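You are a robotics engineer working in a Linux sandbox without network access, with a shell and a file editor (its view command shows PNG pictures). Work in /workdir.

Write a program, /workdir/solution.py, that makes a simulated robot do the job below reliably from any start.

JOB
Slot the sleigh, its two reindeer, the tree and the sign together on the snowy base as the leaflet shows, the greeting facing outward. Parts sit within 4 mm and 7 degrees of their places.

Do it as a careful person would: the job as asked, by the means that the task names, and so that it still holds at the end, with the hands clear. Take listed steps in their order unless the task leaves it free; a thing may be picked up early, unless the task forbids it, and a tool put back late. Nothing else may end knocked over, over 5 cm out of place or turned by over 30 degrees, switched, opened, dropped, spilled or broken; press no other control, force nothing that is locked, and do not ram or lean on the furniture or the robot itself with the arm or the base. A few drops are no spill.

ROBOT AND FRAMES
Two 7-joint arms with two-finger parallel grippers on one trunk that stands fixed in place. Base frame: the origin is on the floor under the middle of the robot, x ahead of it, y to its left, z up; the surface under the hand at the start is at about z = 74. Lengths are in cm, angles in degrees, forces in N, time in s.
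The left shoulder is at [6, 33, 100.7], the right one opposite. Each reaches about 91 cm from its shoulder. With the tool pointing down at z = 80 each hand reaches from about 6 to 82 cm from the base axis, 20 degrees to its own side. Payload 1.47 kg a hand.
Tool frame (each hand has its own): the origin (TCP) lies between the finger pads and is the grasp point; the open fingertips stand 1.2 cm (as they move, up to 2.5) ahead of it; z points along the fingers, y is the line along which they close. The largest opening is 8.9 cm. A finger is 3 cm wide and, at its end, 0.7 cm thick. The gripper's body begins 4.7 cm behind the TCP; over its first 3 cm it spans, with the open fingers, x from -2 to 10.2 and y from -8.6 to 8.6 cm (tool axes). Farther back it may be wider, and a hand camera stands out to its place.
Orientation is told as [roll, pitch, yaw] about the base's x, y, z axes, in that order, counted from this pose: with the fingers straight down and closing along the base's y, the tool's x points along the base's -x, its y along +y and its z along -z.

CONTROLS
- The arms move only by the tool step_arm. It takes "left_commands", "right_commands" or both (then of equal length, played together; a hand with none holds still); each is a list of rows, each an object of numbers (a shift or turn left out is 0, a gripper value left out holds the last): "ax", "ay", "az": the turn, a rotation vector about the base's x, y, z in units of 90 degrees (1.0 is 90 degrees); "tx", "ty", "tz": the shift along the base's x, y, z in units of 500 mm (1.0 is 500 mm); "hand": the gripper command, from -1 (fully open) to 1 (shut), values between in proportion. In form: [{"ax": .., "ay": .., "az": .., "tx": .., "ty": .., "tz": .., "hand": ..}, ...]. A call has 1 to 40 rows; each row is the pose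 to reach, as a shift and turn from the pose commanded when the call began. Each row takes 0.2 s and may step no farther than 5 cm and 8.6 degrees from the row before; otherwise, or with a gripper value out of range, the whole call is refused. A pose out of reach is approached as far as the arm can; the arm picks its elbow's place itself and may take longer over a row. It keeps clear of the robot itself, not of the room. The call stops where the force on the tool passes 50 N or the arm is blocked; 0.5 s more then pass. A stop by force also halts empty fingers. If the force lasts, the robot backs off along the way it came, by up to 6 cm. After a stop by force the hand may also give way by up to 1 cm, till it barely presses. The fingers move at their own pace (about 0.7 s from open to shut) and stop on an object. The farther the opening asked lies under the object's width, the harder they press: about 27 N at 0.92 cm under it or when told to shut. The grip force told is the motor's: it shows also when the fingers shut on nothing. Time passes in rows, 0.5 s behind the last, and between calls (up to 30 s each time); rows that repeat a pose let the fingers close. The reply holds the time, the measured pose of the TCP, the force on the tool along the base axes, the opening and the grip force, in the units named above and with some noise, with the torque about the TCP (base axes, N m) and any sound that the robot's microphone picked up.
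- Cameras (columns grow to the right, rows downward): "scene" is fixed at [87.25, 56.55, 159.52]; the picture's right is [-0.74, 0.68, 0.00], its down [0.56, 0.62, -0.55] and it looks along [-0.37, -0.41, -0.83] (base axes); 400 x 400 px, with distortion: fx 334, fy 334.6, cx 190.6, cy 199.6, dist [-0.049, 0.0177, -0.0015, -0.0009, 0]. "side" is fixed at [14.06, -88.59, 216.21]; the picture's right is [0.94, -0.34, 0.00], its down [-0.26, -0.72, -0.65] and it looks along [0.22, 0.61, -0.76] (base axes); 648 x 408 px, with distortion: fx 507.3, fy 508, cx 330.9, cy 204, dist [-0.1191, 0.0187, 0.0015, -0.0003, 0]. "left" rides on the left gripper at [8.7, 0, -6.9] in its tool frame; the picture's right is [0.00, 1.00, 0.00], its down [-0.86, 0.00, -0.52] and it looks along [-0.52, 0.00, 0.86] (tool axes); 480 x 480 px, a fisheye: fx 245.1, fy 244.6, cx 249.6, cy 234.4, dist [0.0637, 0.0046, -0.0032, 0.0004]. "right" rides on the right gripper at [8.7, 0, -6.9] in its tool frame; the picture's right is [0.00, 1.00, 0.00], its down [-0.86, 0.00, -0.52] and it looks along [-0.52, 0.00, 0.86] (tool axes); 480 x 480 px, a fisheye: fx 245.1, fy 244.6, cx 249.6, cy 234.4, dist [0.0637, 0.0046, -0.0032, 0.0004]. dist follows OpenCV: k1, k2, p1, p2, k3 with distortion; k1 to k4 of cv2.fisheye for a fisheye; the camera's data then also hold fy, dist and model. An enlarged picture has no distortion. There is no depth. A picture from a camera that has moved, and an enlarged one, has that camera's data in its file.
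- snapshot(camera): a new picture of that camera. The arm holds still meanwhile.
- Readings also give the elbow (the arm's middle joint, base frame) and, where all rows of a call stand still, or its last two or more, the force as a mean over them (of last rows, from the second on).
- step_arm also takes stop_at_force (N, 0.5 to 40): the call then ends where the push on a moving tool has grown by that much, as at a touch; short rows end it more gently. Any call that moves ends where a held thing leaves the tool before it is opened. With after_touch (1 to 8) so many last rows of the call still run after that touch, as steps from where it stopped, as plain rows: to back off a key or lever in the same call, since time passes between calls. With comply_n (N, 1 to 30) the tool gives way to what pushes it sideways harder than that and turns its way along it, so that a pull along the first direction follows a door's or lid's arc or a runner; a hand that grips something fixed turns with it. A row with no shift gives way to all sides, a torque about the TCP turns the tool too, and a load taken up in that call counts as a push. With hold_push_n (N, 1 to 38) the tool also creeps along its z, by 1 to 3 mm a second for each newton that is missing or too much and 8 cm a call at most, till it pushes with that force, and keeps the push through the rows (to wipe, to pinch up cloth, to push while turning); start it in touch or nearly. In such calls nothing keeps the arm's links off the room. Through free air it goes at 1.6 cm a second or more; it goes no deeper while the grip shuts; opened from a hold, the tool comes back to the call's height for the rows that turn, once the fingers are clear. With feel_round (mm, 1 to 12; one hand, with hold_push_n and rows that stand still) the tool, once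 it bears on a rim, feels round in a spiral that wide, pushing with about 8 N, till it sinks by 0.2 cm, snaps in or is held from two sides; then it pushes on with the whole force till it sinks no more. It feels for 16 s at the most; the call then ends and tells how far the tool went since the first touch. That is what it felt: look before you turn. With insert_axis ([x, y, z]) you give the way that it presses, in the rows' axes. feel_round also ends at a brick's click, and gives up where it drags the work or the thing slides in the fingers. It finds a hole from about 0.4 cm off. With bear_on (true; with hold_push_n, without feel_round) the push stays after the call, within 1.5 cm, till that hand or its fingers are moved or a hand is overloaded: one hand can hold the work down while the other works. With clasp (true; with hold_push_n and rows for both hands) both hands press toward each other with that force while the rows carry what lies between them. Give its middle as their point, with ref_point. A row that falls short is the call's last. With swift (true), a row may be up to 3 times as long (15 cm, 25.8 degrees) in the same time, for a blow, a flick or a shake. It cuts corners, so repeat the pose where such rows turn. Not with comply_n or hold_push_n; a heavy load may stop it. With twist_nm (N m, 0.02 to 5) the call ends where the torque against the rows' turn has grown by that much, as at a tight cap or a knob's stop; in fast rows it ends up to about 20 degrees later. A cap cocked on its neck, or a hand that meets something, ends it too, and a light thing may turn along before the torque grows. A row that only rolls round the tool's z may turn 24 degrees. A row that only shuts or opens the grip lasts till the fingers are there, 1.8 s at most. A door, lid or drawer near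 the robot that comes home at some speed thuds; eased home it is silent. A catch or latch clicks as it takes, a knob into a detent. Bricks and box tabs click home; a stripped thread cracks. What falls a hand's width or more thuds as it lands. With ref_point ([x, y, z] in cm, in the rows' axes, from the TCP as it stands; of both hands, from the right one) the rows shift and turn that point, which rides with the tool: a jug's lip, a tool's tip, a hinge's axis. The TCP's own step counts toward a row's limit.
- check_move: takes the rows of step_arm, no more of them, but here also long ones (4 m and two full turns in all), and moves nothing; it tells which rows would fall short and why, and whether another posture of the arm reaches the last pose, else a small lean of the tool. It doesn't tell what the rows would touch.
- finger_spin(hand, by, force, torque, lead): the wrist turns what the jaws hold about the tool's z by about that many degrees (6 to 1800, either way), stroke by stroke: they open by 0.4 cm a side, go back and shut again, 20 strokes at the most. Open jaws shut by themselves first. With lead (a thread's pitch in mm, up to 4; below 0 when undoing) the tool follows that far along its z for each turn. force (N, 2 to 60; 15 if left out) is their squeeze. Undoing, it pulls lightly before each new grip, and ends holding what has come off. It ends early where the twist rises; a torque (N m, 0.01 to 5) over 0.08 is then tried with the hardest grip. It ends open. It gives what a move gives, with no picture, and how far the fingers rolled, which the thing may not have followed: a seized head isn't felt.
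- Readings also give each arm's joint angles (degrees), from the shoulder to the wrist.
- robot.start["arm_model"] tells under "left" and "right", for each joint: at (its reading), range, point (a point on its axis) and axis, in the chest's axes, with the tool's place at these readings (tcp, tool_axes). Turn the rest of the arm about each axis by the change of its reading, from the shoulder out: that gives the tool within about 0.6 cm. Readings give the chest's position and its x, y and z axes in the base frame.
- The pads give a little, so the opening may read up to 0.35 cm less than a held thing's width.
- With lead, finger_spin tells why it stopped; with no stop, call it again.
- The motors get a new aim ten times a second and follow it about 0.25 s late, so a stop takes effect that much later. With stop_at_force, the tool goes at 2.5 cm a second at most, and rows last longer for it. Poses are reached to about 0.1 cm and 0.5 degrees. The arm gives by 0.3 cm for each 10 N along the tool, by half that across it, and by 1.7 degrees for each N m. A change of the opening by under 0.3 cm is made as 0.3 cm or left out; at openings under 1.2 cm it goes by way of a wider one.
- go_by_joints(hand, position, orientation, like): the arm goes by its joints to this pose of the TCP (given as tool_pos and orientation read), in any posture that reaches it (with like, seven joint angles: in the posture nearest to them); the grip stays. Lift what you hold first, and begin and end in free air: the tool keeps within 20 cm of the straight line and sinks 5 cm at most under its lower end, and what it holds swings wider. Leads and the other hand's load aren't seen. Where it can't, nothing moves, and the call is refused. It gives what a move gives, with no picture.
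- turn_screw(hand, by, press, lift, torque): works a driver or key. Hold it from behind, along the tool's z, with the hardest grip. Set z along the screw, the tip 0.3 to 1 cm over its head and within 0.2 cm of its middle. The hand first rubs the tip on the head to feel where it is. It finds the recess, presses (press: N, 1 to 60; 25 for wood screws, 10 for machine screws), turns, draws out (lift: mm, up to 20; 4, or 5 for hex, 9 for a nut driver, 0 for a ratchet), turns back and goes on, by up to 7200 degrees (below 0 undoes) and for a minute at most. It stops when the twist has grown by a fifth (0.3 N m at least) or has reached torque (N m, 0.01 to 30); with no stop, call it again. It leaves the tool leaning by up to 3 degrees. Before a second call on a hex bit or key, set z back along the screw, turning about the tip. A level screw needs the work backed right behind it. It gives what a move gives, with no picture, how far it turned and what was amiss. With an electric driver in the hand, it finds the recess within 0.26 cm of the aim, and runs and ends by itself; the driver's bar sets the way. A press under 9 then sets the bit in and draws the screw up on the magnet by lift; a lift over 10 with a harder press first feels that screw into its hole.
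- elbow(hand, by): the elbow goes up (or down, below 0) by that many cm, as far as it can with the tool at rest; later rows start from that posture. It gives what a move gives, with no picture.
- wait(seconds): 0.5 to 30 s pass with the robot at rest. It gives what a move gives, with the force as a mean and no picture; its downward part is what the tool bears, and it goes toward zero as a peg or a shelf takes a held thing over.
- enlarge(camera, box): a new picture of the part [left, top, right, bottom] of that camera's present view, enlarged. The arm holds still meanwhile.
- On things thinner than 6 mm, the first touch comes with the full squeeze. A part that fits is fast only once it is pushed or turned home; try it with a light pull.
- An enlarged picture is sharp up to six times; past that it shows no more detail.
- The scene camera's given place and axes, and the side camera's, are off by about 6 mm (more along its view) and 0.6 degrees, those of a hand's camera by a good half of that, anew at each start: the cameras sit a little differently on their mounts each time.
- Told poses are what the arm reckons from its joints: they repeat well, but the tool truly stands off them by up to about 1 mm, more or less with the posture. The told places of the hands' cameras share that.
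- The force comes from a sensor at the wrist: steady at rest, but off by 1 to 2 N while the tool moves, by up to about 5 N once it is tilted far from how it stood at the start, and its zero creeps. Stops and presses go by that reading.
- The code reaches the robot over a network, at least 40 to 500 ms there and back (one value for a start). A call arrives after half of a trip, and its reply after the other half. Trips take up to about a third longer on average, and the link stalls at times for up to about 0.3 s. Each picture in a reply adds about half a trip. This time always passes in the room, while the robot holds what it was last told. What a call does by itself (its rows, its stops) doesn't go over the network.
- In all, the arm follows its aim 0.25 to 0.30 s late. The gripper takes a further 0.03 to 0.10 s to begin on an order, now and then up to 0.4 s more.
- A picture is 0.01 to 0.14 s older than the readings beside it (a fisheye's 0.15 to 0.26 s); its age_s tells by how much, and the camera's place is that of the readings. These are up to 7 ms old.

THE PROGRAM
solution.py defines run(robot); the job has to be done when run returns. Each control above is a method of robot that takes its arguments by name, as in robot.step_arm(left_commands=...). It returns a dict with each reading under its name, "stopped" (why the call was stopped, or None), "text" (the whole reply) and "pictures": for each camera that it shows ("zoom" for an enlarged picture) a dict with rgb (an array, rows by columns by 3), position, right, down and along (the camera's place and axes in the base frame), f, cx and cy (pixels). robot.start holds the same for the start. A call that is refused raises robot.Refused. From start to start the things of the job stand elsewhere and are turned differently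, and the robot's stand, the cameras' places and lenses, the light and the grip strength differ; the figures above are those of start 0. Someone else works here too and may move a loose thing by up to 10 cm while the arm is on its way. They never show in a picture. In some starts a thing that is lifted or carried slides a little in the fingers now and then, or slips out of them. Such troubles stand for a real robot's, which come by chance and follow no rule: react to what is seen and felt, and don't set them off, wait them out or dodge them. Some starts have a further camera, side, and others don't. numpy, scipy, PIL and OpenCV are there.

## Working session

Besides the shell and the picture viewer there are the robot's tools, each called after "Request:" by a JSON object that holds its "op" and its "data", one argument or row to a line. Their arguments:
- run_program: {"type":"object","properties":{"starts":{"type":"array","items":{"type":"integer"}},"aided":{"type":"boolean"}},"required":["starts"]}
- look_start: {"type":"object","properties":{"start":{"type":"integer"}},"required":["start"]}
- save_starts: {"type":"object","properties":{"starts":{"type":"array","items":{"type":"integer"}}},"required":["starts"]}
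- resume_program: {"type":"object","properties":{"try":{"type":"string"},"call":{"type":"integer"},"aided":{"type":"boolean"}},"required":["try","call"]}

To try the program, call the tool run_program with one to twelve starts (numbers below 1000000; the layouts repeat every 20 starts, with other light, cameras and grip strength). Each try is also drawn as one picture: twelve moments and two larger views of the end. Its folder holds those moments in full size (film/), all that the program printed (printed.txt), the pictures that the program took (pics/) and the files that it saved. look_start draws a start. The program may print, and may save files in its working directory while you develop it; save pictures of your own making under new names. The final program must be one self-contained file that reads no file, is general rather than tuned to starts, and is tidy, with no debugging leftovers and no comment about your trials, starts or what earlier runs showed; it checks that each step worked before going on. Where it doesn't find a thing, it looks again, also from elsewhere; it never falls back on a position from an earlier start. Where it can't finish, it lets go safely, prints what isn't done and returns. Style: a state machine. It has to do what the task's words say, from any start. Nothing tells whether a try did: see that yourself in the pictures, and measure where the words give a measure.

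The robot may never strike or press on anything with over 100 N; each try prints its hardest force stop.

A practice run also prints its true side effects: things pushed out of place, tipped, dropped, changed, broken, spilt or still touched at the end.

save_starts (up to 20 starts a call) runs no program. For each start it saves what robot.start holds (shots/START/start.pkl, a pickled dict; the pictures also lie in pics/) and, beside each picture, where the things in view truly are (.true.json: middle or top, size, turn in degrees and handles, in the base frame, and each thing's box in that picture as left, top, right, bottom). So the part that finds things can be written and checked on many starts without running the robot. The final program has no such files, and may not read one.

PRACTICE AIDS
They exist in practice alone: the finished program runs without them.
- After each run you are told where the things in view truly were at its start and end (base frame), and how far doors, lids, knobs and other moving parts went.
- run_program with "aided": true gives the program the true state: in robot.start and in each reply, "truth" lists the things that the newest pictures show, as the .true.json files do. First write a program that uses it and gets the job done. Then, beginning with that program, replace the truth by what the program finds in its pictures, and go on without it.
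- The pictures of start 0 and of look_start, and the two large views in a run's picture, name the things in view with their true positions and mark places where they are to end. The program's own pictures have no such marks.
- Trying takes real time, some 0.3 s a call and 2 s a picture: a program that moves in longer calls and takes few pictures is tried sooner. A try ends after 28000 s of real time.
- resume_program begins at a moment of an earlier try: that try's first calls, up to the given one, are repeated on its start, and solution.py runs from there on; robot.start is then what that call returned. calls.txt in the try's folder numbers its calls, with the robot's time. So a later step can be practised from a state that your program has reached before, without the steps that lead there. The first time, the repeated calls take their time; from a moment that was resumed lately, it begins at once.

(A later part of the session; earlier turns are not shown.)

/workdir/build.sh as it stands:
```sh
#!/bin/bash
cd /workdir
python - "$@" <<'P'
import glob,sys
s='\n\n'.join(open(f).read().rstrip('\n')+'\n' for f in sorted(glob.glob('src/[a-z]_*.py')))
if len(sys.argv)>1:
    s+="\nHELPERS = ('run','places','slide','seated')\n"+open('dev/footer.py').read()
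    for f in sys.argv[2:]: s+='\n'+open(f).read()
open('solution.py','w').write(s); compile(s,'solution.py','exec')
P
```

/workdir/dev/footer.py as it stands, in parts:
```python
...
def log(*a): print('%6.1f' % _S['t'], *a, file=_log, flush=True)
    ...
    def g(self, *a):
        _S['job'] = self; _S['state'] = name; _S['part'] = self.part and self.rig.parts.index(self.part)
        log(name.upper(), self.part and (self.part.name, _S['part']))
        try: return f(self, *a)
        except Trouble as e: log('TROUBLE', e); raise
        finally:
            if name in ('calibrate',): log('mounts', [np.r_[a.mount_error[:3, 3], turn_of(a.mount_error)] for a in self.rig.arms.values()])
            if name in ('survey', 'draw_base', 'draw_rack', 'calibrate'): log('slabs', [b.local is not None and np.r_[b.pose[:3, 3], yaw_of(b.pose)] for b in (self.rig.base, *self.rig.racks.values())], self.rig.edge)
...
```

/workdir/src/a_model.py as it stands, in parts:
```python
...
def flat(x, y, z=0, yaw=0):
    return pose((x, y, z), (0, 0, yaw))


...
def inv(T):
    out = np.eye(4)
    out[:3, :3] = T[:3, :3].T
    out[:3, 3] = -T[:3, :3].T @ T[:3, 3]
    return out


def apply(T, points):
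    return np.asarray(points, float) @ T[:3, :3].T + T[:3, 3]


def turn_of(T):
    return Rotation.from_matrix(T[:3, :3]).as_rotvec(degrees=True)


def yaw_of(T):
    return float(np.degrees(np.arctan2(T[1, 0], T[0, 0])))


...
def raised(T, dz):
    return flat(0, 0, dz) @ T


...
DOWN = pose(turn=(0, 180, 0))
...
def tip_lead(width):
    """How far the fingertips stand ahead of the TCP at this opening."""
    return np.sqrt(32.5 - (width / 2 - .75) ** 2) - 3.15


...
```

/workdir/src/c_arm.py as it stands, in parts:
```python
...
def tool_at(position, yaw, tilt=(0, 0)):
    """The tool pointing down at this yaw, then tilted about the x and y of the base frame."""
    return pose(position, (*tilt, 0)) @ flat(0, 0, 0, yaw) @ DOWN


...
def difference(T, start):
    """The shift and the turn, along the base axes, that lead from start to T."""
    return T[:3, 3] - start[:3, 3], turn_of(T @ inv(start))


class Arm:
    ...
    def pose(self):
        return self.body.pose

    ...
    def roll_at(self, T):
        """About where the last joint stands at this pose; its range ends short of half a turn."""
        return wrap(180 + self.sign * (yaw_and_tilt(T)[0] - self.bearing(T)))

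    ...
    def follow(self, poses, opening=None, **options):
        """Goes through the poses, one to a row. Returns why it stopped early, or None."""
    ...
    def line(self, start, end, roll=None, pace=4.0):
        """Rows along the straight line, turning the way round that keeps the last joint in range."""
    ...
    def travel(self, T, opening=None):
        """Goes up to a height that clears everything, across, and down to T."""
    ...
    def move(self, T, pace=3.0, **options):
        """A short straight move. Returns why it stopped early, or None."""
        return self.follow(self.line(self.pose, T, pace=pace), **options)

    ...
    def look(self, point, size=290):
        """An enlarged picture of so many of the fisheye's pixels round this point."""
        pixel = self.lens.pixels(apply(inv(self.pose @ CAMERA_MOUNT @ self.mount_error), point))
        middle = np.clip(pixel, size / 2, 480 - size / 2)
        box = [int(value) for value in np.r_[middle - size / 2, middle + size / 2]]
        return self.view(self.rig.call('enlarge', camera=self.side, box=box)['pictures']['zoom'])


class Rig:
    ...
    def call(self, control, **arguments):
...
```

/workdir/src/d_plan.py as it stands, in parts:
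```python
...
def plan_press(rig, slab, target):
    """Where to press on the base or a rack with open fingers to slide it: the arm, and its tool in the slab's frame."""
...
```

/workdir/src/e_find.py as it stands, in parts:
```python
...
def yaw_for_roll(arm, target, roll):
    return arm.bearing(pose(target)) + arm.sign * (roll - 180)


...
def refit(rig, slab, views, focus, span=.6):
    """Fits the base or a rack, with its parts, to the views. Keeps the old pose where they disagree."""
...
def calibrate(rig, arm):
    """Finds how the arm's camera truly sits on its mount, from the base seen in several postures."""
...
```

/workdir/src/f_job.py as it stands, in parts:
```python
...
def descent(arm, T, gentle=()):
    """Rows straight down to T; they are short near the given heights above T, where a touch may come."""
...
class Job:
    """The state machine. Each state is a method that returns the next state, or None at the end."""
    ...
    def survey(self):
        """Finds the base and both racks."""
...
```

View /workdir/runs/010_start5/film.png

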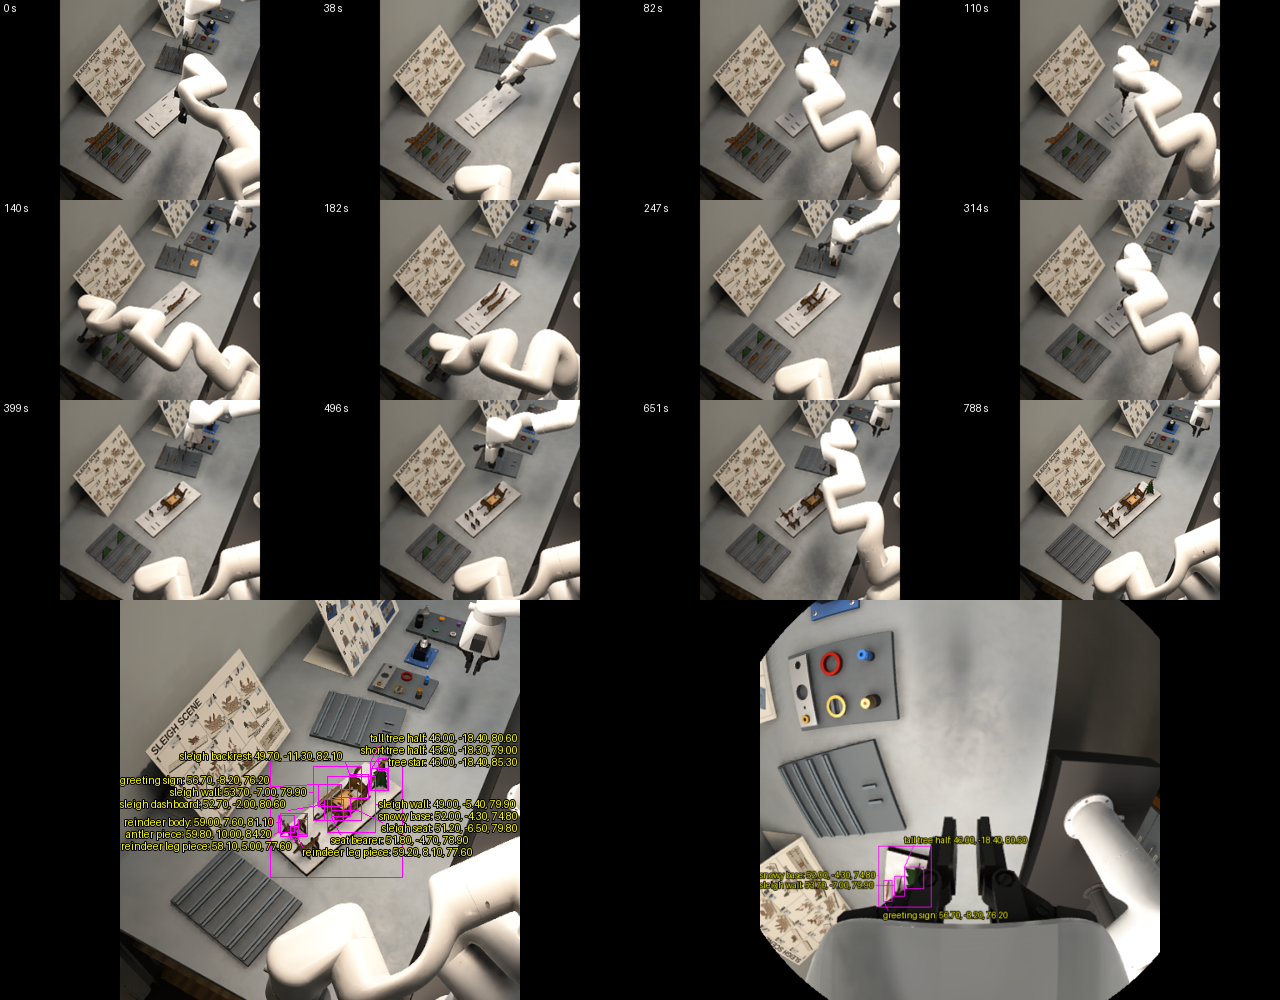

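```bash
cd /workdir; ls -la --time-style=full-iso runs/010_start*/log.txt runs/010_start*/v001.pkl; cat > dev/ins.sh <<'E'
#!/bin/bash
# insertion summary of a run
awk '/ (AIM|INSERT|RELEASE|CHOOSE|APPROACH|GRIP|CARRY|TROUBLE)/{st=$2} st=="INSERT"||/TROUBLE/' $1/log.txt | sed -e "s/stopped in row/row/; s/ (\(left\|right\) hand)//; s/the force on the tool changed.*/FORCE/; s/; the commanded.*//; s/'insert_axis': \[0, 0, -1\]//; s/hold_push_n/push/; s/stop_at_force/stop/; s/\[[ 0-9.-]*\] j7 -\?[0-9]* w [0-9.]*//; s/the \(left\|right\) tool went since the first touch/went/" | tr -s ' ' | cut -c1-190
E
chmod +x dev/ins.sh; dev/ins.sh runs/010_start5
```

```text
-rw-r--r-- 1 agent agent   8865 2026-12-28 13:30:11.843787722 +0000 runs/010_start0/log.txt
-rw-r--r-- 1 agent agent 365162 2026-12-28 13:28:20.233958134 +0000 runs/010_start0/v001.pkl
-rw-r--r-- 1 agent agent  51554 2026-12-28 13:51:06.611847708 +0000 runs/010_start1/log.txt
-rw-r--r-- 1 agent agent 338807 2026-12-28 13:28:23.495782542 +0000 runs/010_start1/v001.pkl
-rw-r--r-- 1 agent agent  11473 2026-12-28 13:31:24.823791211 +0000 runs/010_start10/log.txt
-rw-r--r-- 1 agent agent 319586 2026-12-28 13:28:24.904935645 +0000 runs/010_start10/v001.pkl
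-rw-r--r-- 1 agent agent  53566 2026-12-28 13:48:01.068898223 +0000 runs/010_start5/log.txt
-rw-r--r-- 1 agent agent 360620 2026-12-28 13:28:22.373206232 +0000 runs/010_start5/v001.pkl
 115.1 INSERT ('wall', 0)
 116.2 left 1 F [ 0. 0.2 -0.1] err [-0.1 -0.5 12.6] [ 0. -0.2 -0.2] 
 117.0 left 1 F [ 0.1 0.1 -0.2] err [-0.1 -0. 12.1] [ 0.2 0. -0.2] 
 119.6 left 10 {'stop': 7} F [-1.5 1.3 5.7] err [-0.2 -0.1 -0.1] [-0.4 -0.1 0.2] 
 154.7 INSERT ('wall', 1)
 155.8 left 1 F [ 0.2 0. -0.4] err [-0.5 0.1 12.2] [-0.1 0.1 0. ] 
 156.6 left 1 F [ 0. -0.1 -0.2] err [ 0.3 -0.9 11.5] [-0.1 0.2 0. ] 
 157.4 left 1 F [ 0. 0.1 -0.4] err [-0.1 0.4 12.5] [ 0.2 -0.2 -0.5] 
 158.2 left 1 F [ 0. 0.1 -0.1] err [-0.2 0.2 11.6] [ 0.2 -0.2 0. ] 
 160.9 left 10 {'stop': 7} F [-0.6 1.7 4.7] err [ 0.7 -0.2 -0.3] [-0. 0.1 0.1] 
 189.2 INSERT ('bearer', 2)
 190.3 left 1 F [-0.1 0.1 0. ] err [ 0.8 -0.1 32.8] [-0.1 -0.2 0.3] 
 191.4 left 1 F [-0.2 -0.2 -0.5] err [-0.3 0.5 32.8] [-0.1 0.5 -0.2] 
 192.2 left 1 F [-0.2 0.1 -0.3] err [ 0.1 0.3 33.1] [-0.1 -0.3 -0.2] 
 196.1 left 16 {'stop': 7} F [-0.4 -0.3 4.7] err [-1.1 -0.4 0.7] [0. 0. 0.3] 
 219.4 INSERT ('bearer', 3)
 220.5 left 1 F [-0.2 0.1 -0.1] err [-0.2 -0. 33.1] [ 0.1 0.2 -0.1] 
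 224.3 left 16 {'stop': 7} F [0.1 1.3 6.2] err [-1.5 -0.1 1. ] [-0.2 0.1 0.4] 
 253.2 INSERT ('seat', 4)
 254.4 right 1 F [0.2 0.1 0.2] err [ 0.6 -0.3 14.5] [-0.2 0.3 0.3] 
 255.2 right 1 F [-0.1 0. 0.2] err [-0.2 0.4 15.7] [ 0.1 -0.1 0.2] 
 256.1 right 1 F [-0.1 0.1 0.3] err [-0. 0.4 14.6] [ 0.1 -0.1 -0.2] 
 259.1 right 12 {'stop': 7} F [-0.7 -0.8 4.7] err [ 0.2 0.4 -0.3] [-0. 0.2 -0.3] 
 286.5 INSERT ('backrest', 5)
 287.7 left 1 F [ 0. 0.3 -0.3] err [ 0.5 0.1 43.7] [-0.2 0. -0.4] 
 288.5 left 1 F [-0.2 0.2 -0.3] err [ 0.3 -0.3 42. ] [ 0.2 -0.4 0.1] 
 289.3 left 1 F [-0.1 -0.1 -0.4] err [-0.2 -0.1 43.2] [0.1 0.4 0.1] 
 293.5 left 17 {'stop': 7} F [0.2 0.8 0.6] err [-1.2 0.2 1.3] [-0.2 0.1 0.1] ['row 17: FORCE
 334.1 INSERT ('dashboard', 6)
 335.2 left 1 F [0.2 0. 0.2] err [-0.5 0.5 39.8] [-0.1 0.3 -0. ] 
 336.1 left 1 F [0.2 0.2 0. ] err [ 0.2 -0.2 40.2] [-0.4 -0. 0.1] 
 340.0 left 17 {'stop': 7} F [0. 0.4 0.9] err [-0. 0.3 2. ] [0.3 0. 0. ] ['row 17: FORCE
 357.3 left 2 {'push': 10, 'feel_round': 3, } F [-0.1 -0.2 7. ] err [-0.5 -0.1 -3.6] [ 0.4 0.7 -0.3] ['went: [0.0, 0.07, -0.57]']
 385.6 INSERT ('leg', 7)
 386.8 right 1 F [0. 0.4 0.2] err [ 0.1 0.1 11.7] [-0.1 -0.4 0.4] 
 389.4 right 10 {'stop': 7} F [-2.9 -1.4 5.5] err [-0.5 -0.4 -0.4] [-0.1 0.3 -0.1] 
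 415.7 INSERT ('leg', 8)
 416.9 right 1 F [-0.2 0.3 -0.3] err [ 0.1 0.6 12.4] [ 0.2 0.1 -0.2] 
 417.7 right 1 F [-0.1 0.1 -0.2] err [ 0.3 0.3 12.2] [-0.2 -0.3 0.3] 
 420.4 right 10 {'stop': 7} F [-2.3 -0.9 5. ] err [ 0.2 -0. 0.5] [ 0.1 -0. -0.3] 
 446.3 INSERT ('leg', 9)
 447.4 right 1 F [-0.2 0.4 0.1] err [ 0.3 0.8 11.9] [ 0.1 -0.2 0. ] 
 448.3 right 1 F [-0.3 0.2 0. ] err [-0.5 -0.5 12.1] [-0.2 0.2 0. ] 
 449.1 right 1 F [-0.1 0.1 -0.1] err [ 1.1 -0. 11.9] [-0.2 0.2 0. ] 
 449.9 right 1 F [-0.3 0.3 -0.3] err [-0.1 -0.1 12. ] [ 0.1 -0.2 0. ] 
 452.6 right 10 {'stop': 7} F [-1.7 -1.6 5.6] err [-0.2 -0.1 0.7] [ 0.1 -0. 0. ] 
 479.5 INSERT ('leg', 10)
 480.6 right 1 F [-0.2 0.2 0.1] err [ 0. -0.6 12.3] [-0. -0.1 0.2] 
 481.4 right 1 F [-0.4 0.3 0.1] err [-0.9 0.2 11.5] [-0. -0.1 0.2] 
 482.2 right 1 F [-0.2 0.5 0. ] err [-0.2 0.2 12.2] [ 0. 0.7 -0.3] 
 483.1 right 1 F [-0.3 0.5 0.1] err [ 0.7 0.2 12.6] [-0. -0.1 0.2] 
 485.4 right 9 {'stop': 7} F [0.3 0.5 1.2] err [-0.1 0.1 -0. ] [-0. -0.1 0.2] ['row 9: FORCE
 517.5 INSERT ('body', 11)
 518.8 right 1 F [-0.2 -0.1 -0.1] err [ 0.4 -0.3 22.8] [-0.2 -0.1 -0. ] 
 519.6 right 1 F [-0.2 0.3 0.1] err [ 0.2 0.3 23.8] [ 0.2 0.2 -0. ] 
 522.8 right 13 {'stop': 7} F [-0.6 0.2 5.5] err [ 1.3 -0.7 0.3] [-0.3 -0.2 -0. ] 
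 552.0 INSERT ('body', 12)
 553.2 right 1 F [0. 0.2 0. ] err [ 0.2 -1.3 23.8] [-0.1 -0.1 0. ] 
 554.0 right 1 F [ 0.1 0.3 -0.1] err [ 0.2 0.2 22.7] [-0.1 -0.1 0. ] 
 556.6 right 14 {'stop': 7} F [-0.1 0.2 1. ] err [0.3 0.3 8.6] [0.2 0.3 0. ] ['row 10: FORCE
 564.8 right 2 {'push': 10, 'feel_round': 3, } F [-0.4 0.5 1.2] err [ 0.2 -1.3 -1.2] [ 0.3 -0.7 -1.6] ['went: [0.1, -0.25, -0.91]', 'row 2: it sank and bears again, or is held from two sides
 588.3 INSERT ('antlers', 13)
 589.5 right 1 F [-0.3 0.3 -0.3] err [-0.5 -0.5 18.5] [ 0.2 0.2 -0.1] 
 590.3 right 1 F [-0.1 0.4 -0.1] err [ 0.6 0.2 19.1] [-0.1 -0.1 -0.1] 
 591.2 right 1 F [-0.1 0.5 0. ] err [ 0.4 0.1 19.1] [-0.1 -0.1 -0.1] 
 592.0 right 1 F [-0.2 0.3 0.1] err [-1.2 -0.2 19.1] [0.3 0.3 0.4] 
 594.8 right 11 {'stop': 7} F [-0.2 0.5 2.8] err [ 0.7 1. -1. ] [-0. -0.1 -0.1] 
 616.4 INSERT ('antlers', 14)
 617.6 right 1 F [0. 0.2 0.2] err [-0.3 -0.1 19.4] [ 0. -0.2 0.2] 
 620.4 right 11 {'stop': 7} F [0. 0.5 2.9] err [-0.1 1.1 -1.3] [0. 0.5 0.3] 
 653.7 INSERT ('short tree', 15)
 654.9 left 1 F [-0.1 0. -0.7] err [ 0.3 1. 12.3] [0.4 0.2 0.1] 
 655.7 left 1 F [ 0.3 0. -0.6] err [-0.1 -0.9 12.5] [-0.4 0.1 -0.4] 
 656.5 left 1 F [ 0.2 -0.2 -0.5] err [-0.4 0.4 11.2] [ 0. -0.2 0.1] 
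 657.4 left 1 F [ 0.2 0. -0.6] err [ 0.2 -0.3 12.2] [-0.1 -0.2 0.1] 
 660.0 left 10 {'stop': 7} F [0.2 0.3 4.3] err [ 0.6 0.8 -0.2] [0.1 0.3 0.1] 
 684.2 INSERT ('tall tree', 16)
 685.3 left 1 F [ 0.3 -0.1 -0.4] err [-1.1 -0.6 79.4] [-0.2 0.2 0.4] 
 686.1 left 1 F [ 0.5 -0.3 -0.4] err [ 0.3 0.7 78.3] [ 0.1 -0.2 -0.1] 
 686.9 left 1 F [ 0.3 0. -0.2] err [ 1.6 -0.1 79.2] [ 0.1 -0.2 -0.1] 
 687.8 left 1 F [ 0.1 0.1 -0.2] err [-0.9 -0.7 79.1] [-0.2 0.2 -0.1] 
 691.8 left 26 {'stop': 7} F [ 0. -0.1 0.3] err [-1.1 0.3 36.3] [-0.1 0.4 0.4] ['row 17: FORCE
 700.8 left 2 {'push': 10, 'feel_round': 3, } F [0.3 0.1 0.1] err [-0.9 0.9 0.1] [-0.9 1.1 0.4] ['went: [-0.25, -0.09, -3.59]', 'row 2: it sank and bears again, or is held from two sides
 726.0 INSERT ('star', 17)
 727.1 left 1 F [-0.2 0. -0.2] err [ 0.6 -0.2 24.9] [-0.1 0.1 0.3] 
 728.0 left 1 F [-0.2 -0.1 -0.2] err [-0.3 0.8 23.8] [ 0.2 -0.3 -0.2] 
 728.8 left 1 F [-0.3 -0.3 -0.3] err [ 0.2 -0.1 23.9] [-0.1 0.1 0.3] 
 732.0 left 13 {'stop': 7} F [-0.5 0.1 3.7] err [-0.2 0.7 0.8] [ 0.4 0.2 -0.2] 
 769.5 INSERT ('sign', 18)
 770.7 left 1 F [ 0. -0.2 -0.4] err [-0.8 -0.5 11.9] [-0. 0. -0.2] 
 771.5 left 1 F [ 0.1 -0.4 -0.5] err [ 0.2 0.4 12. ] [-0. 0. -0.2] 
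 774.2 left 10 {'stop': 7} F [-1.5 2.1 4.4] err [-0.5 -0.4 0.8] [-0.1 0.1 0.2] 
```

```bash
cd /workdir; dev/ins.sh runs/010_start1
```

```text
 117.6 INSERT ('wall', 0)
 119.7 left 1 F [-0.1 0.3 0.2] err [-0.1 -0.1 12. ] [-0.1 0. -0.2] 
 122.8 left 10 {'stop': 7} F [-0.9 1.5 4.3] err [-0.1 -0.1 -0.3] [-0.1 0. -0.2] 
 154.6 INSERT ('wall', 1)
 157.0 left 1 F [-0.3 0.1 0. ] err [-0.4 -0.6 12.4] [0.1 0. 0.1] 
 158.3 left 1 F [-0.1 0.1 0.1] err [ 0.3 0.3 12.4] [0.1 0. 0.1] 
 159.5 left 1 F [-0.1 0.1 0.2] err [ 0.2 0.2 12.3] [0.1 0. 0.1] 
 162.5 left 10 {'stop': 7} F [-0.6 0.3 0.6] err [ 0.2 -0.2 0.9] [0.1 0. 0.1] ['row 10: FORCE
 191.4 INSERT ('bearer', 2)
 193.8 left 1 F [-0.2 0.3 0. ] err [ 0.4 0.2 33.3] [-0.1 0.1 0.2] 
 198.1 left 16 {'stop': 7} F [-0.7 0.5 3.4] err [ 0. 0.1 -0.8] [ 0.3 -0. -0.3] 
 224.3 INSERT ('bearer', 3)
 226.6 left 1 F [-0.3 0.4 -0.2] err [ 0.2 -0.5 33.1] [-0.1 0.1 -0.2] 
 230.8 left 16 {'stop': 7} F [-1.2 0.5 3.2] err [ 0.8 0.1 -0.7] [-0.1 -0.1 -0.2] 
 267.7 INSERT ('seat', 4)
 270.0 right 1 F [ 0. 0.2 -0.2] err [ 0.2 -0.3 15.5] [-0. 0.1 0.2] 
 272.4 right 10 {'stop': 7} F [-0.2 0. -0.2] err [-0. 0.3 11.2] [ 0.5 -0.2 -0.3] ['row 7: FORCE
 276.4 right 2 {'push': 10, 'feel_round': 3, } F [-0.3 0. 0.9] err [1. 0.9 2.2] [ 1.7 1.3 -0.9] ['went: [0.06, -0.01, -0.85]', 'row 2: it sank and bears again, or is held from two sides
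 278.2 right 5 {'stop': 7} F [-0.1 -0.2 1. ] err [1.4 0.9 2.1] [ 1.7 1.4 -0.9] ['row 4: FORCE
 295.9 right 2 {'push': 10, 'feel_round': 5, } F [ 1.2 -0.6 5.6] err [-1.2 5.6 -5.6] [ 1.4 1.3 -0.7] ['went: [-0.39, 0.32, -0.72]']
 340.5 INSERT ('backrest', 5)
 342.9 left 1 F [-0.4 0.1 -0.1] err [ 1.1 0.2 43.4] [ 0. -0. -0.1] 
 344.1 left 1 F [-0.1 0.1 -0.2] err [-0.7 0.1 43.2] [0. 0.1 0.4] 
 345.4 left 1 F [ 0. 0.2 -0.2] err [ 0.4 -0.8 42.5] [ 0. 0.1 -0.2] 
 346.6 left 1 F [-0.2 0.2 -0.4] err [-0.3 1.1 42.7] [ 0. 0.1 -0.1] 
 351.4 left 19 {'stop': 7} F [-0.7 0.3 4.3] err [ 1.2 -0.5 0.2] [-0.2 -0.2 -0.1] 
 394.8 INSERT ('dashboard', 6)
 397.1 left 1 F [-0.2 0.2 -0.2] err [-0.5 -0.7 39.4] [ 0. 0. -0.] 
 398.4 left 1 F [-0.4 0.2 -0.2] err [ 0.1 0.4 40.8] [ 0. 0. -0.] 
 402.5 left 16 {'stop': 7} F [-0.6 1.3 0.2] err [1.1 0.2 1.7] [ 0.3 -0.4 0. ] ['row 16: FORCE
 443.4 INSERT ('leg', 7)
 445.6 right 1 F [ 0.1 0. -0.3] err [ 0.2 0. 12.4] [-0.2 -0.1 0. ] 
 448.8 right 10 {'stop': 7} F [-1.6 -1.8 5.3] err [-0.3 0.4 -0.2] [0.4 0.1 0.1] 
 479.0 INSERT ('leg', 8)
 481.0 right 1 F [ 0.2 0. -0.2] err [-0.1 -0. 12.6] [-0.1 0.1 0.1] 
 483.7 right 9 {'stop': 7} F [-1.4 -1.2 4.6] err [-0.3 0.6 0.2] [0. 0.1 0.1] 
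 514.7 INSERT ('leg', 9)
 517.0 right 1 F [ 0.3 -0.3 -0.3] err [-0.2 0.4 11.9] [ 0. -0. -0.1] 
 520.2 right 10 {'stop': 7} F [-0.3 -1.8 4.8] err [0.1 0.5 0.3] [ 0.1 -0. -0.1] 
 551.4 INSERT ('leg', 10)
 553.7 right 1 F [ 0. -0.3 -0.3] err [-0.1 0.6 11.4] [-0.1 -0. 0. ] 
 554.9 right 1 F [-0.1 0. -0.3] err [ 0.8 -0.3 12.7] [-0.1 -0. 0. ] 
 556.3 right 1 F [ 0. -0.3 0. ] err [ 0.3 0.5 11.3] [-0.1 -0. -0.1] 
 557.5 right 1 F [ 0.3 -0.2 -0.1] err [-0.5 -0.5 12.5] [-0.1 -0. 0. ] 
 560.4 right 9 {'stop': 7} F [-1.8 -1.8 5.1] err [-0.3 0.4 0. ] [-0.1 -0. 0. ] 
 597.1 INSERT ('body', 11)
 599.3 right 1 F [-0.4 -0.1 -0.2] err [-0.2 1. 23. ] [-0.1 0.2 0.3] 
 600.5 right 1 F [-0.2 -0.1 -0.1] err [ 0. -1.5 23.4] [-0.4 -0.2 -0.3] 
 601.9 right 1 F [ 0. -0.3 -0.1] err [-0. 0.4 23.4] [0.2 0. 0.1] 
 603.2 right 1 F [-0.2 -0.3 0. ] err [-0.2 0.2 23. ] [0.1 0.1 0.1] 
 607.3 right 14 {'stop': 7} F [-0.6 -0.4 4.6] err [ 1. 0.1 -0.1] [ 0.2 0.1 -0. ] 
 640.4 INSERT ('body', 12)
 642.7 right 1 F [ 0. -0.4 0.1] err [ 0.5 -0. 23.6] [-0.2 -0.2 -0.1] 
 644.0 right 1 F [-0.2 -0.4 -0.2] err [ 0.4 0.3 22. ] [ 0.1 0.1 -0.1] 
 645.3 right 1 F [-0.3 -0.1 0.1] err [ 0.1 0.3 23.9] [ 0.2 0.2 -0.1] 
 646.5 right 1 F [ 0. -0.3 -0.3] err [-0.7 -0.7 22.3] [-0.1 -0.2 -0.1] 
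 650.1 right 13 {'stop': 7} F [-0.1 -0.9 4.6] err [1.6 0.3 0.3] [-0.1 -0.2 0.4] 
 676.8 INSERT ('antlers', 13)
 679.0 right 1 F [-0.1 -0.2 -0.1] err [-0. 0.2 18.9] [-0.1 0.1 -0. ] 
 682.6 right 13 {'stop': 7} F [ 0.2 -0.4 4.3] err [-0.1 1. -0.4] [ 0.4 -0.1 -0. ] 
 711.6 INSERT ('antlers', 14)
 713.9 right 1 F [-0.1 -0.3 -0.1] err [-0.2 0.1 18.9] [-0.2 0. 0. ] 
 717.5 right 13 {'stop': 7} F [ 0.1 -0.2 2.5] err [ 0.1 -0.2 -1.6] [ 0.3 -0.3 0. ] 
 756.7 INSERT ('short tree', 15)
 759.0 left 1 F [-0.6 -0.3 -0.4] err [-0.9 -0.4 13.1] [-0.4 0.2 -0.4] 
 760.3 left 1 F [-0.3 0.2 -0.4] err [ 0. 0.7 11.7] [ 0. -0.1 0.1] 
 761.5 left 1 F [-0.4 0. -0.3] err [ 0.3 -1. 11.8] [ 0. -0.1 0.1] 
 762.8 left 1 F [-0.5 0.1 -0.5] err [-0.1 0.8 11.9] [ 0. -0.1 0.1] 
 765.8 left 10 {'stop': 7} F [-1.3 1.9 5.3] err [0. 0.6 0.4] [ 0. 0.1 -0.2] 
 797.2 INSERT ('tall tree', 16)
 799.4 left 1 F [-0.2 -0.1 0.1] err [ 1.1 0.6 79.2] [ 0. -0.2 0. ] 
 800.6 left 1 F [-0.6 0.1 -0.3] err [ 0.6 -0.2 79.1] [ 0. -0.2 0. ] 
 802.0 left 1 F [-0.5 0. -0.4] err [-1.9 0.3 78.4] [-0.2 0.6 0. ] 
 803.2 left 1 F [-0.4 0. -0.4] err [ 0.6 0.1 79.5] [ 0. -0.2 0. ] 
 807.4 left 27 {'stop': 7} F [-0.4 0.1 3.1] err [ 1.4 -0.7 36.6] [ 0.1 -0.5 0. ] ['row 16: FORCE
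 820.6 left 2 {'push': 10, 'feel_round': 3, } F [-0.4 0.3 1. ] err [ 3.4 -0.6 7.3] [ 0.6 -2. -0.2] ['went: [-0.17, 0.08, -2.92]', 'row 2: it sank and bears again, or is held from two sides
 822.3 left 7 {'stop': 7} F [-0.2 0. -0.3] err [ 4. -0.7 6.8] [ 0.6 -2.1 -0.2] ['row 3: FORCE
 840.4 left 2 {'push': 10, 'feel_round': 5, } F [ 4. -0.9 7.7] err [ 2.5 -2.7 -2.5] [ 1.6 -3.1 0.1] ['went: [-0.53, 0.21, -0.31]']
 873.4 INSERT ('star', 17)
 875.8 left 1 F [-0.5 -0.1 -0.4] err [ 0.8 0.7 24.4] [-0.2 -0. -0. ] 
 877.0 left 1 F [-0.2 0. -0.2] err [-0.4 -0.4 24.4] [-0.1 -0. -0. ] 
 878.2 left 1 F [-0.5 0. -0.2] err [ 0.4 0.3 23. ] [-0.2 -0. -0. ] 
 879.6 left 1 F [-0.5 -0.2 -0.2] err [-0.1 -0.2 24.1] [ 0.6 0.1 -0. ] 
 883.3 left 13 {'stop': 7} F [-0.3 0.2 3.1] err [-0.6 0.9 -0.5] [-0. 0.2 -0.1] 
 913.5 INSERT ('sign', 18)
 916.0 left 1 F [-0.4 -0.3 -0.5] err [ 0.3 0.7 11.7] [-0. -0.1 0.1] 
 917.3 left 1 F [-0.6 -0.1 -0.3] err [-0.4 -0.2 11.6] [-0. -0.1 0.1] 
 920.4 left 10 {'stop': 7} F [-1.4 0.9 2.3] err [ 0.5 0.2 -1.5] [ 0.3 0.2 -0.3] 
```

```bash
cd /workdir; cat > dev/x1.py <<'E'
def run(robot):
    j=Job(robot); g=j.rig; _S['job']=j
    j.survey(); j.uncalibrated=[g.arms['left']]; j.calibrate(); arm=g.arms['left']; base=g.base
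    def rel(): 
        v=arm.look(apply(base.pose,[0,0,0])); ok=refit(g,base,[v],apply(base.pose,[0,0,0]),1.5); return ok
    def raw(rows,**kw): return g.call('step_arm',left_commands=rows,**kw)
    for N,way,op in ((15,(-1,0),8.88),(32,(-1,0),8.88),(25,(0,1),8.88),(25,(1,0),8.88),(25,(0,-1),0),(25,(-1,0),0)):
        _,press=plan_press(g,base,base.pose); press=min((flat(0,0,tip_lead(op),y)@DOWN for y in (90,270)),key=lambda P:abs(arm.roll_at(base.pose@P)))
        arm.travel(raised(base.pose@press,4),op); rel()
        arm.follow(descent(arm,raised(base.pose@press,-.3),[.3]),stop_at_force=4)
        raw([{}]*6,hold_push_n=N,bear_on=True); b0=base.pose; t0=arm.pose
        for k in range(3):
            raw([dict(tx=way[0]*a*.4/50,ty=way[1]*a*.4/50) for a in range(1,5)],hold_push_n=N,bear_on=True); ok=rel()
            log('DRAG',N,way,op,'tool',(arm.pose-t0)[:3,3],turn_of(arm.pose@inv(t0)),'base',(base.pose-b0)[:3,3],round(yaw_of(inv(b0)@base.pose),1),'F',arm.force,bool(ok))
        arm.move(raised(arm.pose,5)); arm.move(raised(arm.pose,2)); rel()
    rng=np.random.default_rng(0)
    for gain in (0,.3):
        aim=arm.pose
        def go(T,poses):
            nonlocal aim
            rows=[]
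            for P in poses:
                d,w=difference(P,aim); rows.append(dict(zip(('tx','ty','tz','ax','ay','az'),map(float,np.r_[d/50,w/90]))))
            raw(rows); d,w=difference(arm.pose,T); aim=pose(T[:3,3]+gain*d,gain*w)@pose(-T[:3,3])@T; return (10*d).round(1),w.round(1)
        for k in range(7):
            P=np.r_[rng.uniform(42,60),rng.uniform(5,35),84]; yaw=yaw_for_roll(arm,P,rng.uniform(-60,60)); T=tool_at(P,yaw); out=[]
            U=raised(T,10); out+=go(U,arm.line(arm.pose,U,arm.roll)+[U])
            U=raised(T,2); out+=go(U,arm.line(arm.pose,U,pace=2)+[U]); out+=go(U,[U])[:1]
            for h in (1.2,.6,0): out+=go(raised(T,h),descent(arm,raised(T,h),[h]))[:1]
            log('ALIGN',gain,*out)
E
./build.sh dev dev/x1.py
```

```text
(no output)
```

Request:
{"op": "run_program", "data": {
  "starts": [0,6,14]
}}

```text
start 0: the program ran to its end; ended at 281 s after 184 calls; force stops 0; side effects: none; picture: runs/011_start0/film.png
truly, at the start (base frame, cm): snowy base middle [53.9, 12.2, 74.8], turned -1.0 degrees; sleigh wall middle [62.7, 43.4, 80.5], turned -96.0 degrees; seat bearer middle [45.7, 50.3, 76.5], turned -96.0 degrees; sleigh wall middle [67.1, 43.0, 80.5], turned -96.0 degrees; seat bearer middle [44.7, 40.4, 76.5], turned -96.0 degrees; sleigh backrest middle [54.4, 49.5, 78.1], turned -96.0 degrees; sleigh dashboard middle [53.4, 39.5, 77.3], turned -96.0 degrees; sleigh seat middle [41.2, -14.6, 76.3], turned -104.0 degrees; short tree half middle [58.8, 49.0, 79.6], turned -96.0 degrees; tall tree half middle [57.8, 39.1, 80.3], turned -96.0 degrees; tree star middle [48.9, 38.2, 77.2], turned -96.0 degrees; greeting sign middle [50.0, 48.9, 76.8], turned -96.0 degrees; reindeer body middle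 [57.5, -15.0, 77.9], turned -104.0 degrees; reindeer leg piece middle [49.7, -9.6, 78.2], turned -104.0 degrees; reindeer leg piece middle [48.0, -16.4, 78.2], turned -104.0 degrees; antler piece middle [53.0, -14.5, 77.6], turned -104.0 degrees
truly, at the end (base frame, cm): snowy base middle [55.0, 12.3, 74.8], turned -1.0 degrees; sleigh wall middle [62.7, 43.4, 80.5], turned -96.0 degrees; seat bearer middle [45.7, 50.3, 76.5], turned -96.0 degrees; sleigh wall middle [67.1, 43.0, 80.5], turned -96.0 degrees; seat bearer middle [44.7, 40.4, 76.5], turned -96.0 degrees; sleigh backrest middle [54.4, 49.5, 78.1], turned -96.0 degrees; sleigh dashboard middle [53.4, 39.5, 77.3], turned -96.0 degrees; sleigh seat middle [41.2, -14.6, 76.3], turned -104.0 degrees; short tree half middle [58.8, 49.0, 79.6], turned -96.0 degrees; tall tree half middle [57.8, 39.1, 80.3], turned -96.0 degrees; tree star middle [48.9, 38.2, 77.2], turned -96.0 degrees; greeting sign middle [50.0, 48.9, 76.8], turned -96.0 degrees; reindeer body middle [57.5, -15.0, 77.9], turned -104.0 degrees; reindeer leg piece middle [49.7, -9.6, 78.2], turned -104.0 degrees; reindeer leg piece middle [48.0, -16.4, 78.2], turned -104.0 degrees; antler piece middle [53.0, -14.5, 77.6], turned -104.0 degrees

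start 6: the program ran to its end; ended at 310 s after 183 calls; force stops 1, the hardest at 50 N; side effects: none; picture: runs/011_start6/film.png
truly, at the start (base frame, cm): snowy base middle [65.3, 6.0, 74.8], turned -162.0 degrees; sleigh wall middle [75.8, 44.6, 80.5], turned -78.0 degrees; seat bearer middle [57.5, 46.1, 76.5], turned -78.0 degrees; sleigh wall middle [80.1, 45.5, 80.5], turned -78.0 degrees; seat bearer middle [59.5, 36.3, 76.5], turned -78.0 degrees; sleigh backrest middle [66.1, 47.9, 78.1], turned -78.0 degrees; sleigh dashboard middle [68.2, 38.1, 77.3], turned -78.0 degrees; sleigh seat middle [57.9, -25.8, 76.3], turned -71.0 degrees; short tree half middle [70.4, 48.8, 79.6], turned -78.0 degrees; tall tree half middle [72.5, 39.0, 80.3], turned -78.0 degrees; tree star middle [64.2, 35.4, 77.2], turned -78.0 degrees; greeting sign middle [62.0, 46.0, 76.8], turned -78.0 degrees; reindeer body middle [71.8, -17.2, 77.9], turned -71.0 degrees; reindeer leg piece middle [62.3, -16.8, 78.2], turned -71.0 degrees; reindeer leg piece middle [64.6, -23.5, 78.2], turned -71.0 degrees; antler piece middle [67.8, -19.2, 77.6], turned -71.0 degrees
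truly, at the end (base frame, cm): snowy base middle [66.7, 6.2, 74.8], turned -161.0 degrees; sleigh wall middle [75.8, 44.6, 80.5], turned -78.0 degrees; seat bearer middle [57.5, 46.1, 76.5], turned -78.0 degrees; sleigh wall middle [80.1, 45.5, 80.5], turned -78.0 degrees; seat bearer middle [59.5, 36.3, 76.5], turned -78.0 degrees; sleigh backrest middle [66.1, 47.9, 78.1], turned -78.0 degrees; sleigh dashboard middle [68.2, 38.1, 77.3], turned -78.0 degrees; sleigh seat middle [57.9, -25.8, 76.3], turned -71.0 degrees; short tree half middle [70.4, 48.8, 79.6], turned -78.0 degrees; tall tree half middle [72.5, 39.0, 80.3], turned -78.0 degrees; tree star middle [64.2, 35.4, 77.2], turned -78.0 degrees; greeting sign middle [62.0, 46.0, 76.8], turned -78.0 degrees; reindeer body middle [71.8, -17.2, 77.9], turned -71.0 degrees; reindeer leg piece middle [62.3, -16.8, 78.2], turned -71.0 degrees; reindeer leg piece middle [64.6, -23.5, 78.2], turned -71.0 degrees; antler piece middle [67.8, -19.2, 77.6], turned -71.0 degrees

start 14: the program ran to its end; ended at 334 s after 184 calls; force stops 0; side effects: none; picture: runs/011_start14/film.png
truly, at the start (base frame, cm): snowy base middle [55.4, -6.2, 74.8], turned 147.0 degrees; sleigh wall middle [63.7, 27.3, 80.5], turned -90.0 degrees; seat bearer middle [46.0, 32.4, 76.5], turned -90.0 degrees; sleigh wall middle [68.1, 27.3, 80.5], turned -90.0 degrees; seat bearer middle [46.1, 22.4, 76.5], turned -90.0 degrees; sleigh backrest middle [54.8, 32.4, 78.1], turned -90.0 degrees; sleigh dashboard middle [54.9, 22.4, 77.3], turned -90.0 degrees; sleigh seat middle [56.2, -39.5, 76.3], turned -89.0 degrees; short tree half middle [59.2, 32.5, 79.6], turned -90.0 degrees; tall tree half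 middle [59.3, 22.5, 80.3], turned -90.0 degrees; tree star middle [50.5, 20.6, 77.2], turned -90.0 degrees; greeting sign middle [50.4, 31.4, 76.8], turned -90.0 degrees; reindeer body middle [72.0, -35.4, 77.9], turned -89.0 degrees; reindeer leg piece middle [63.1, -32.3, 78.2], turned -89.0 degrees; reindeer leg piece middle [63.3, -39.3, 78.2], turned -89.0 degrees; antler piece middle [67.6, -36.2, 77.6], turned -89.0 degrees
truly, at the end (base frame, cm): snowy base middle [53.0, -9.1, 74.8], turned 146.0 degrees; sleigh wall middle [63.7, 27.3, 80.5], turned -90.0 degrees; seat bearer middle [46.0, 32.4, 76.5], turned -90.0 degrees; sleigh wall middle [68.1, 27.3, 80.5], turned -90.0 degrees; seat bearer middle [46.1, 22.4, 76.5], turned -90.0 degrees; sleigh backrest middle [54.8, 32.4, 78.1], turned -90.0 degrees; sleigh dashboard middle [54.9, 22.4, 77.3], turned -90.0 degrees; sleigh seat middle [56.2, -39.5, 76.3], turned -89.0 degrees; short tree half middle [59.1, 32.5, 79.6], turned -90.0 degrees; tall tree half middle [59.3, 20.7, 80.3], turned -90.0 degrees; tree star middle [50.5, 20.6, 77.2], turned -90.0 degrees; greeting sign middle [50.4, 31.4, 76.8], turned -90.0 degrees; reindeer body middle [72.0, -35.4, 77.9], turned -89.0 degrees; reindeer leg piece middle [63.1, -32.3, 78.2], turned -89.0 degrees; reindeer leg piece middle [63.3, -39.3, 78.2], turned -89.0 degrees; antler piece middle [67.6, -36.2, 77.6], turned -89.0 degrees
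```

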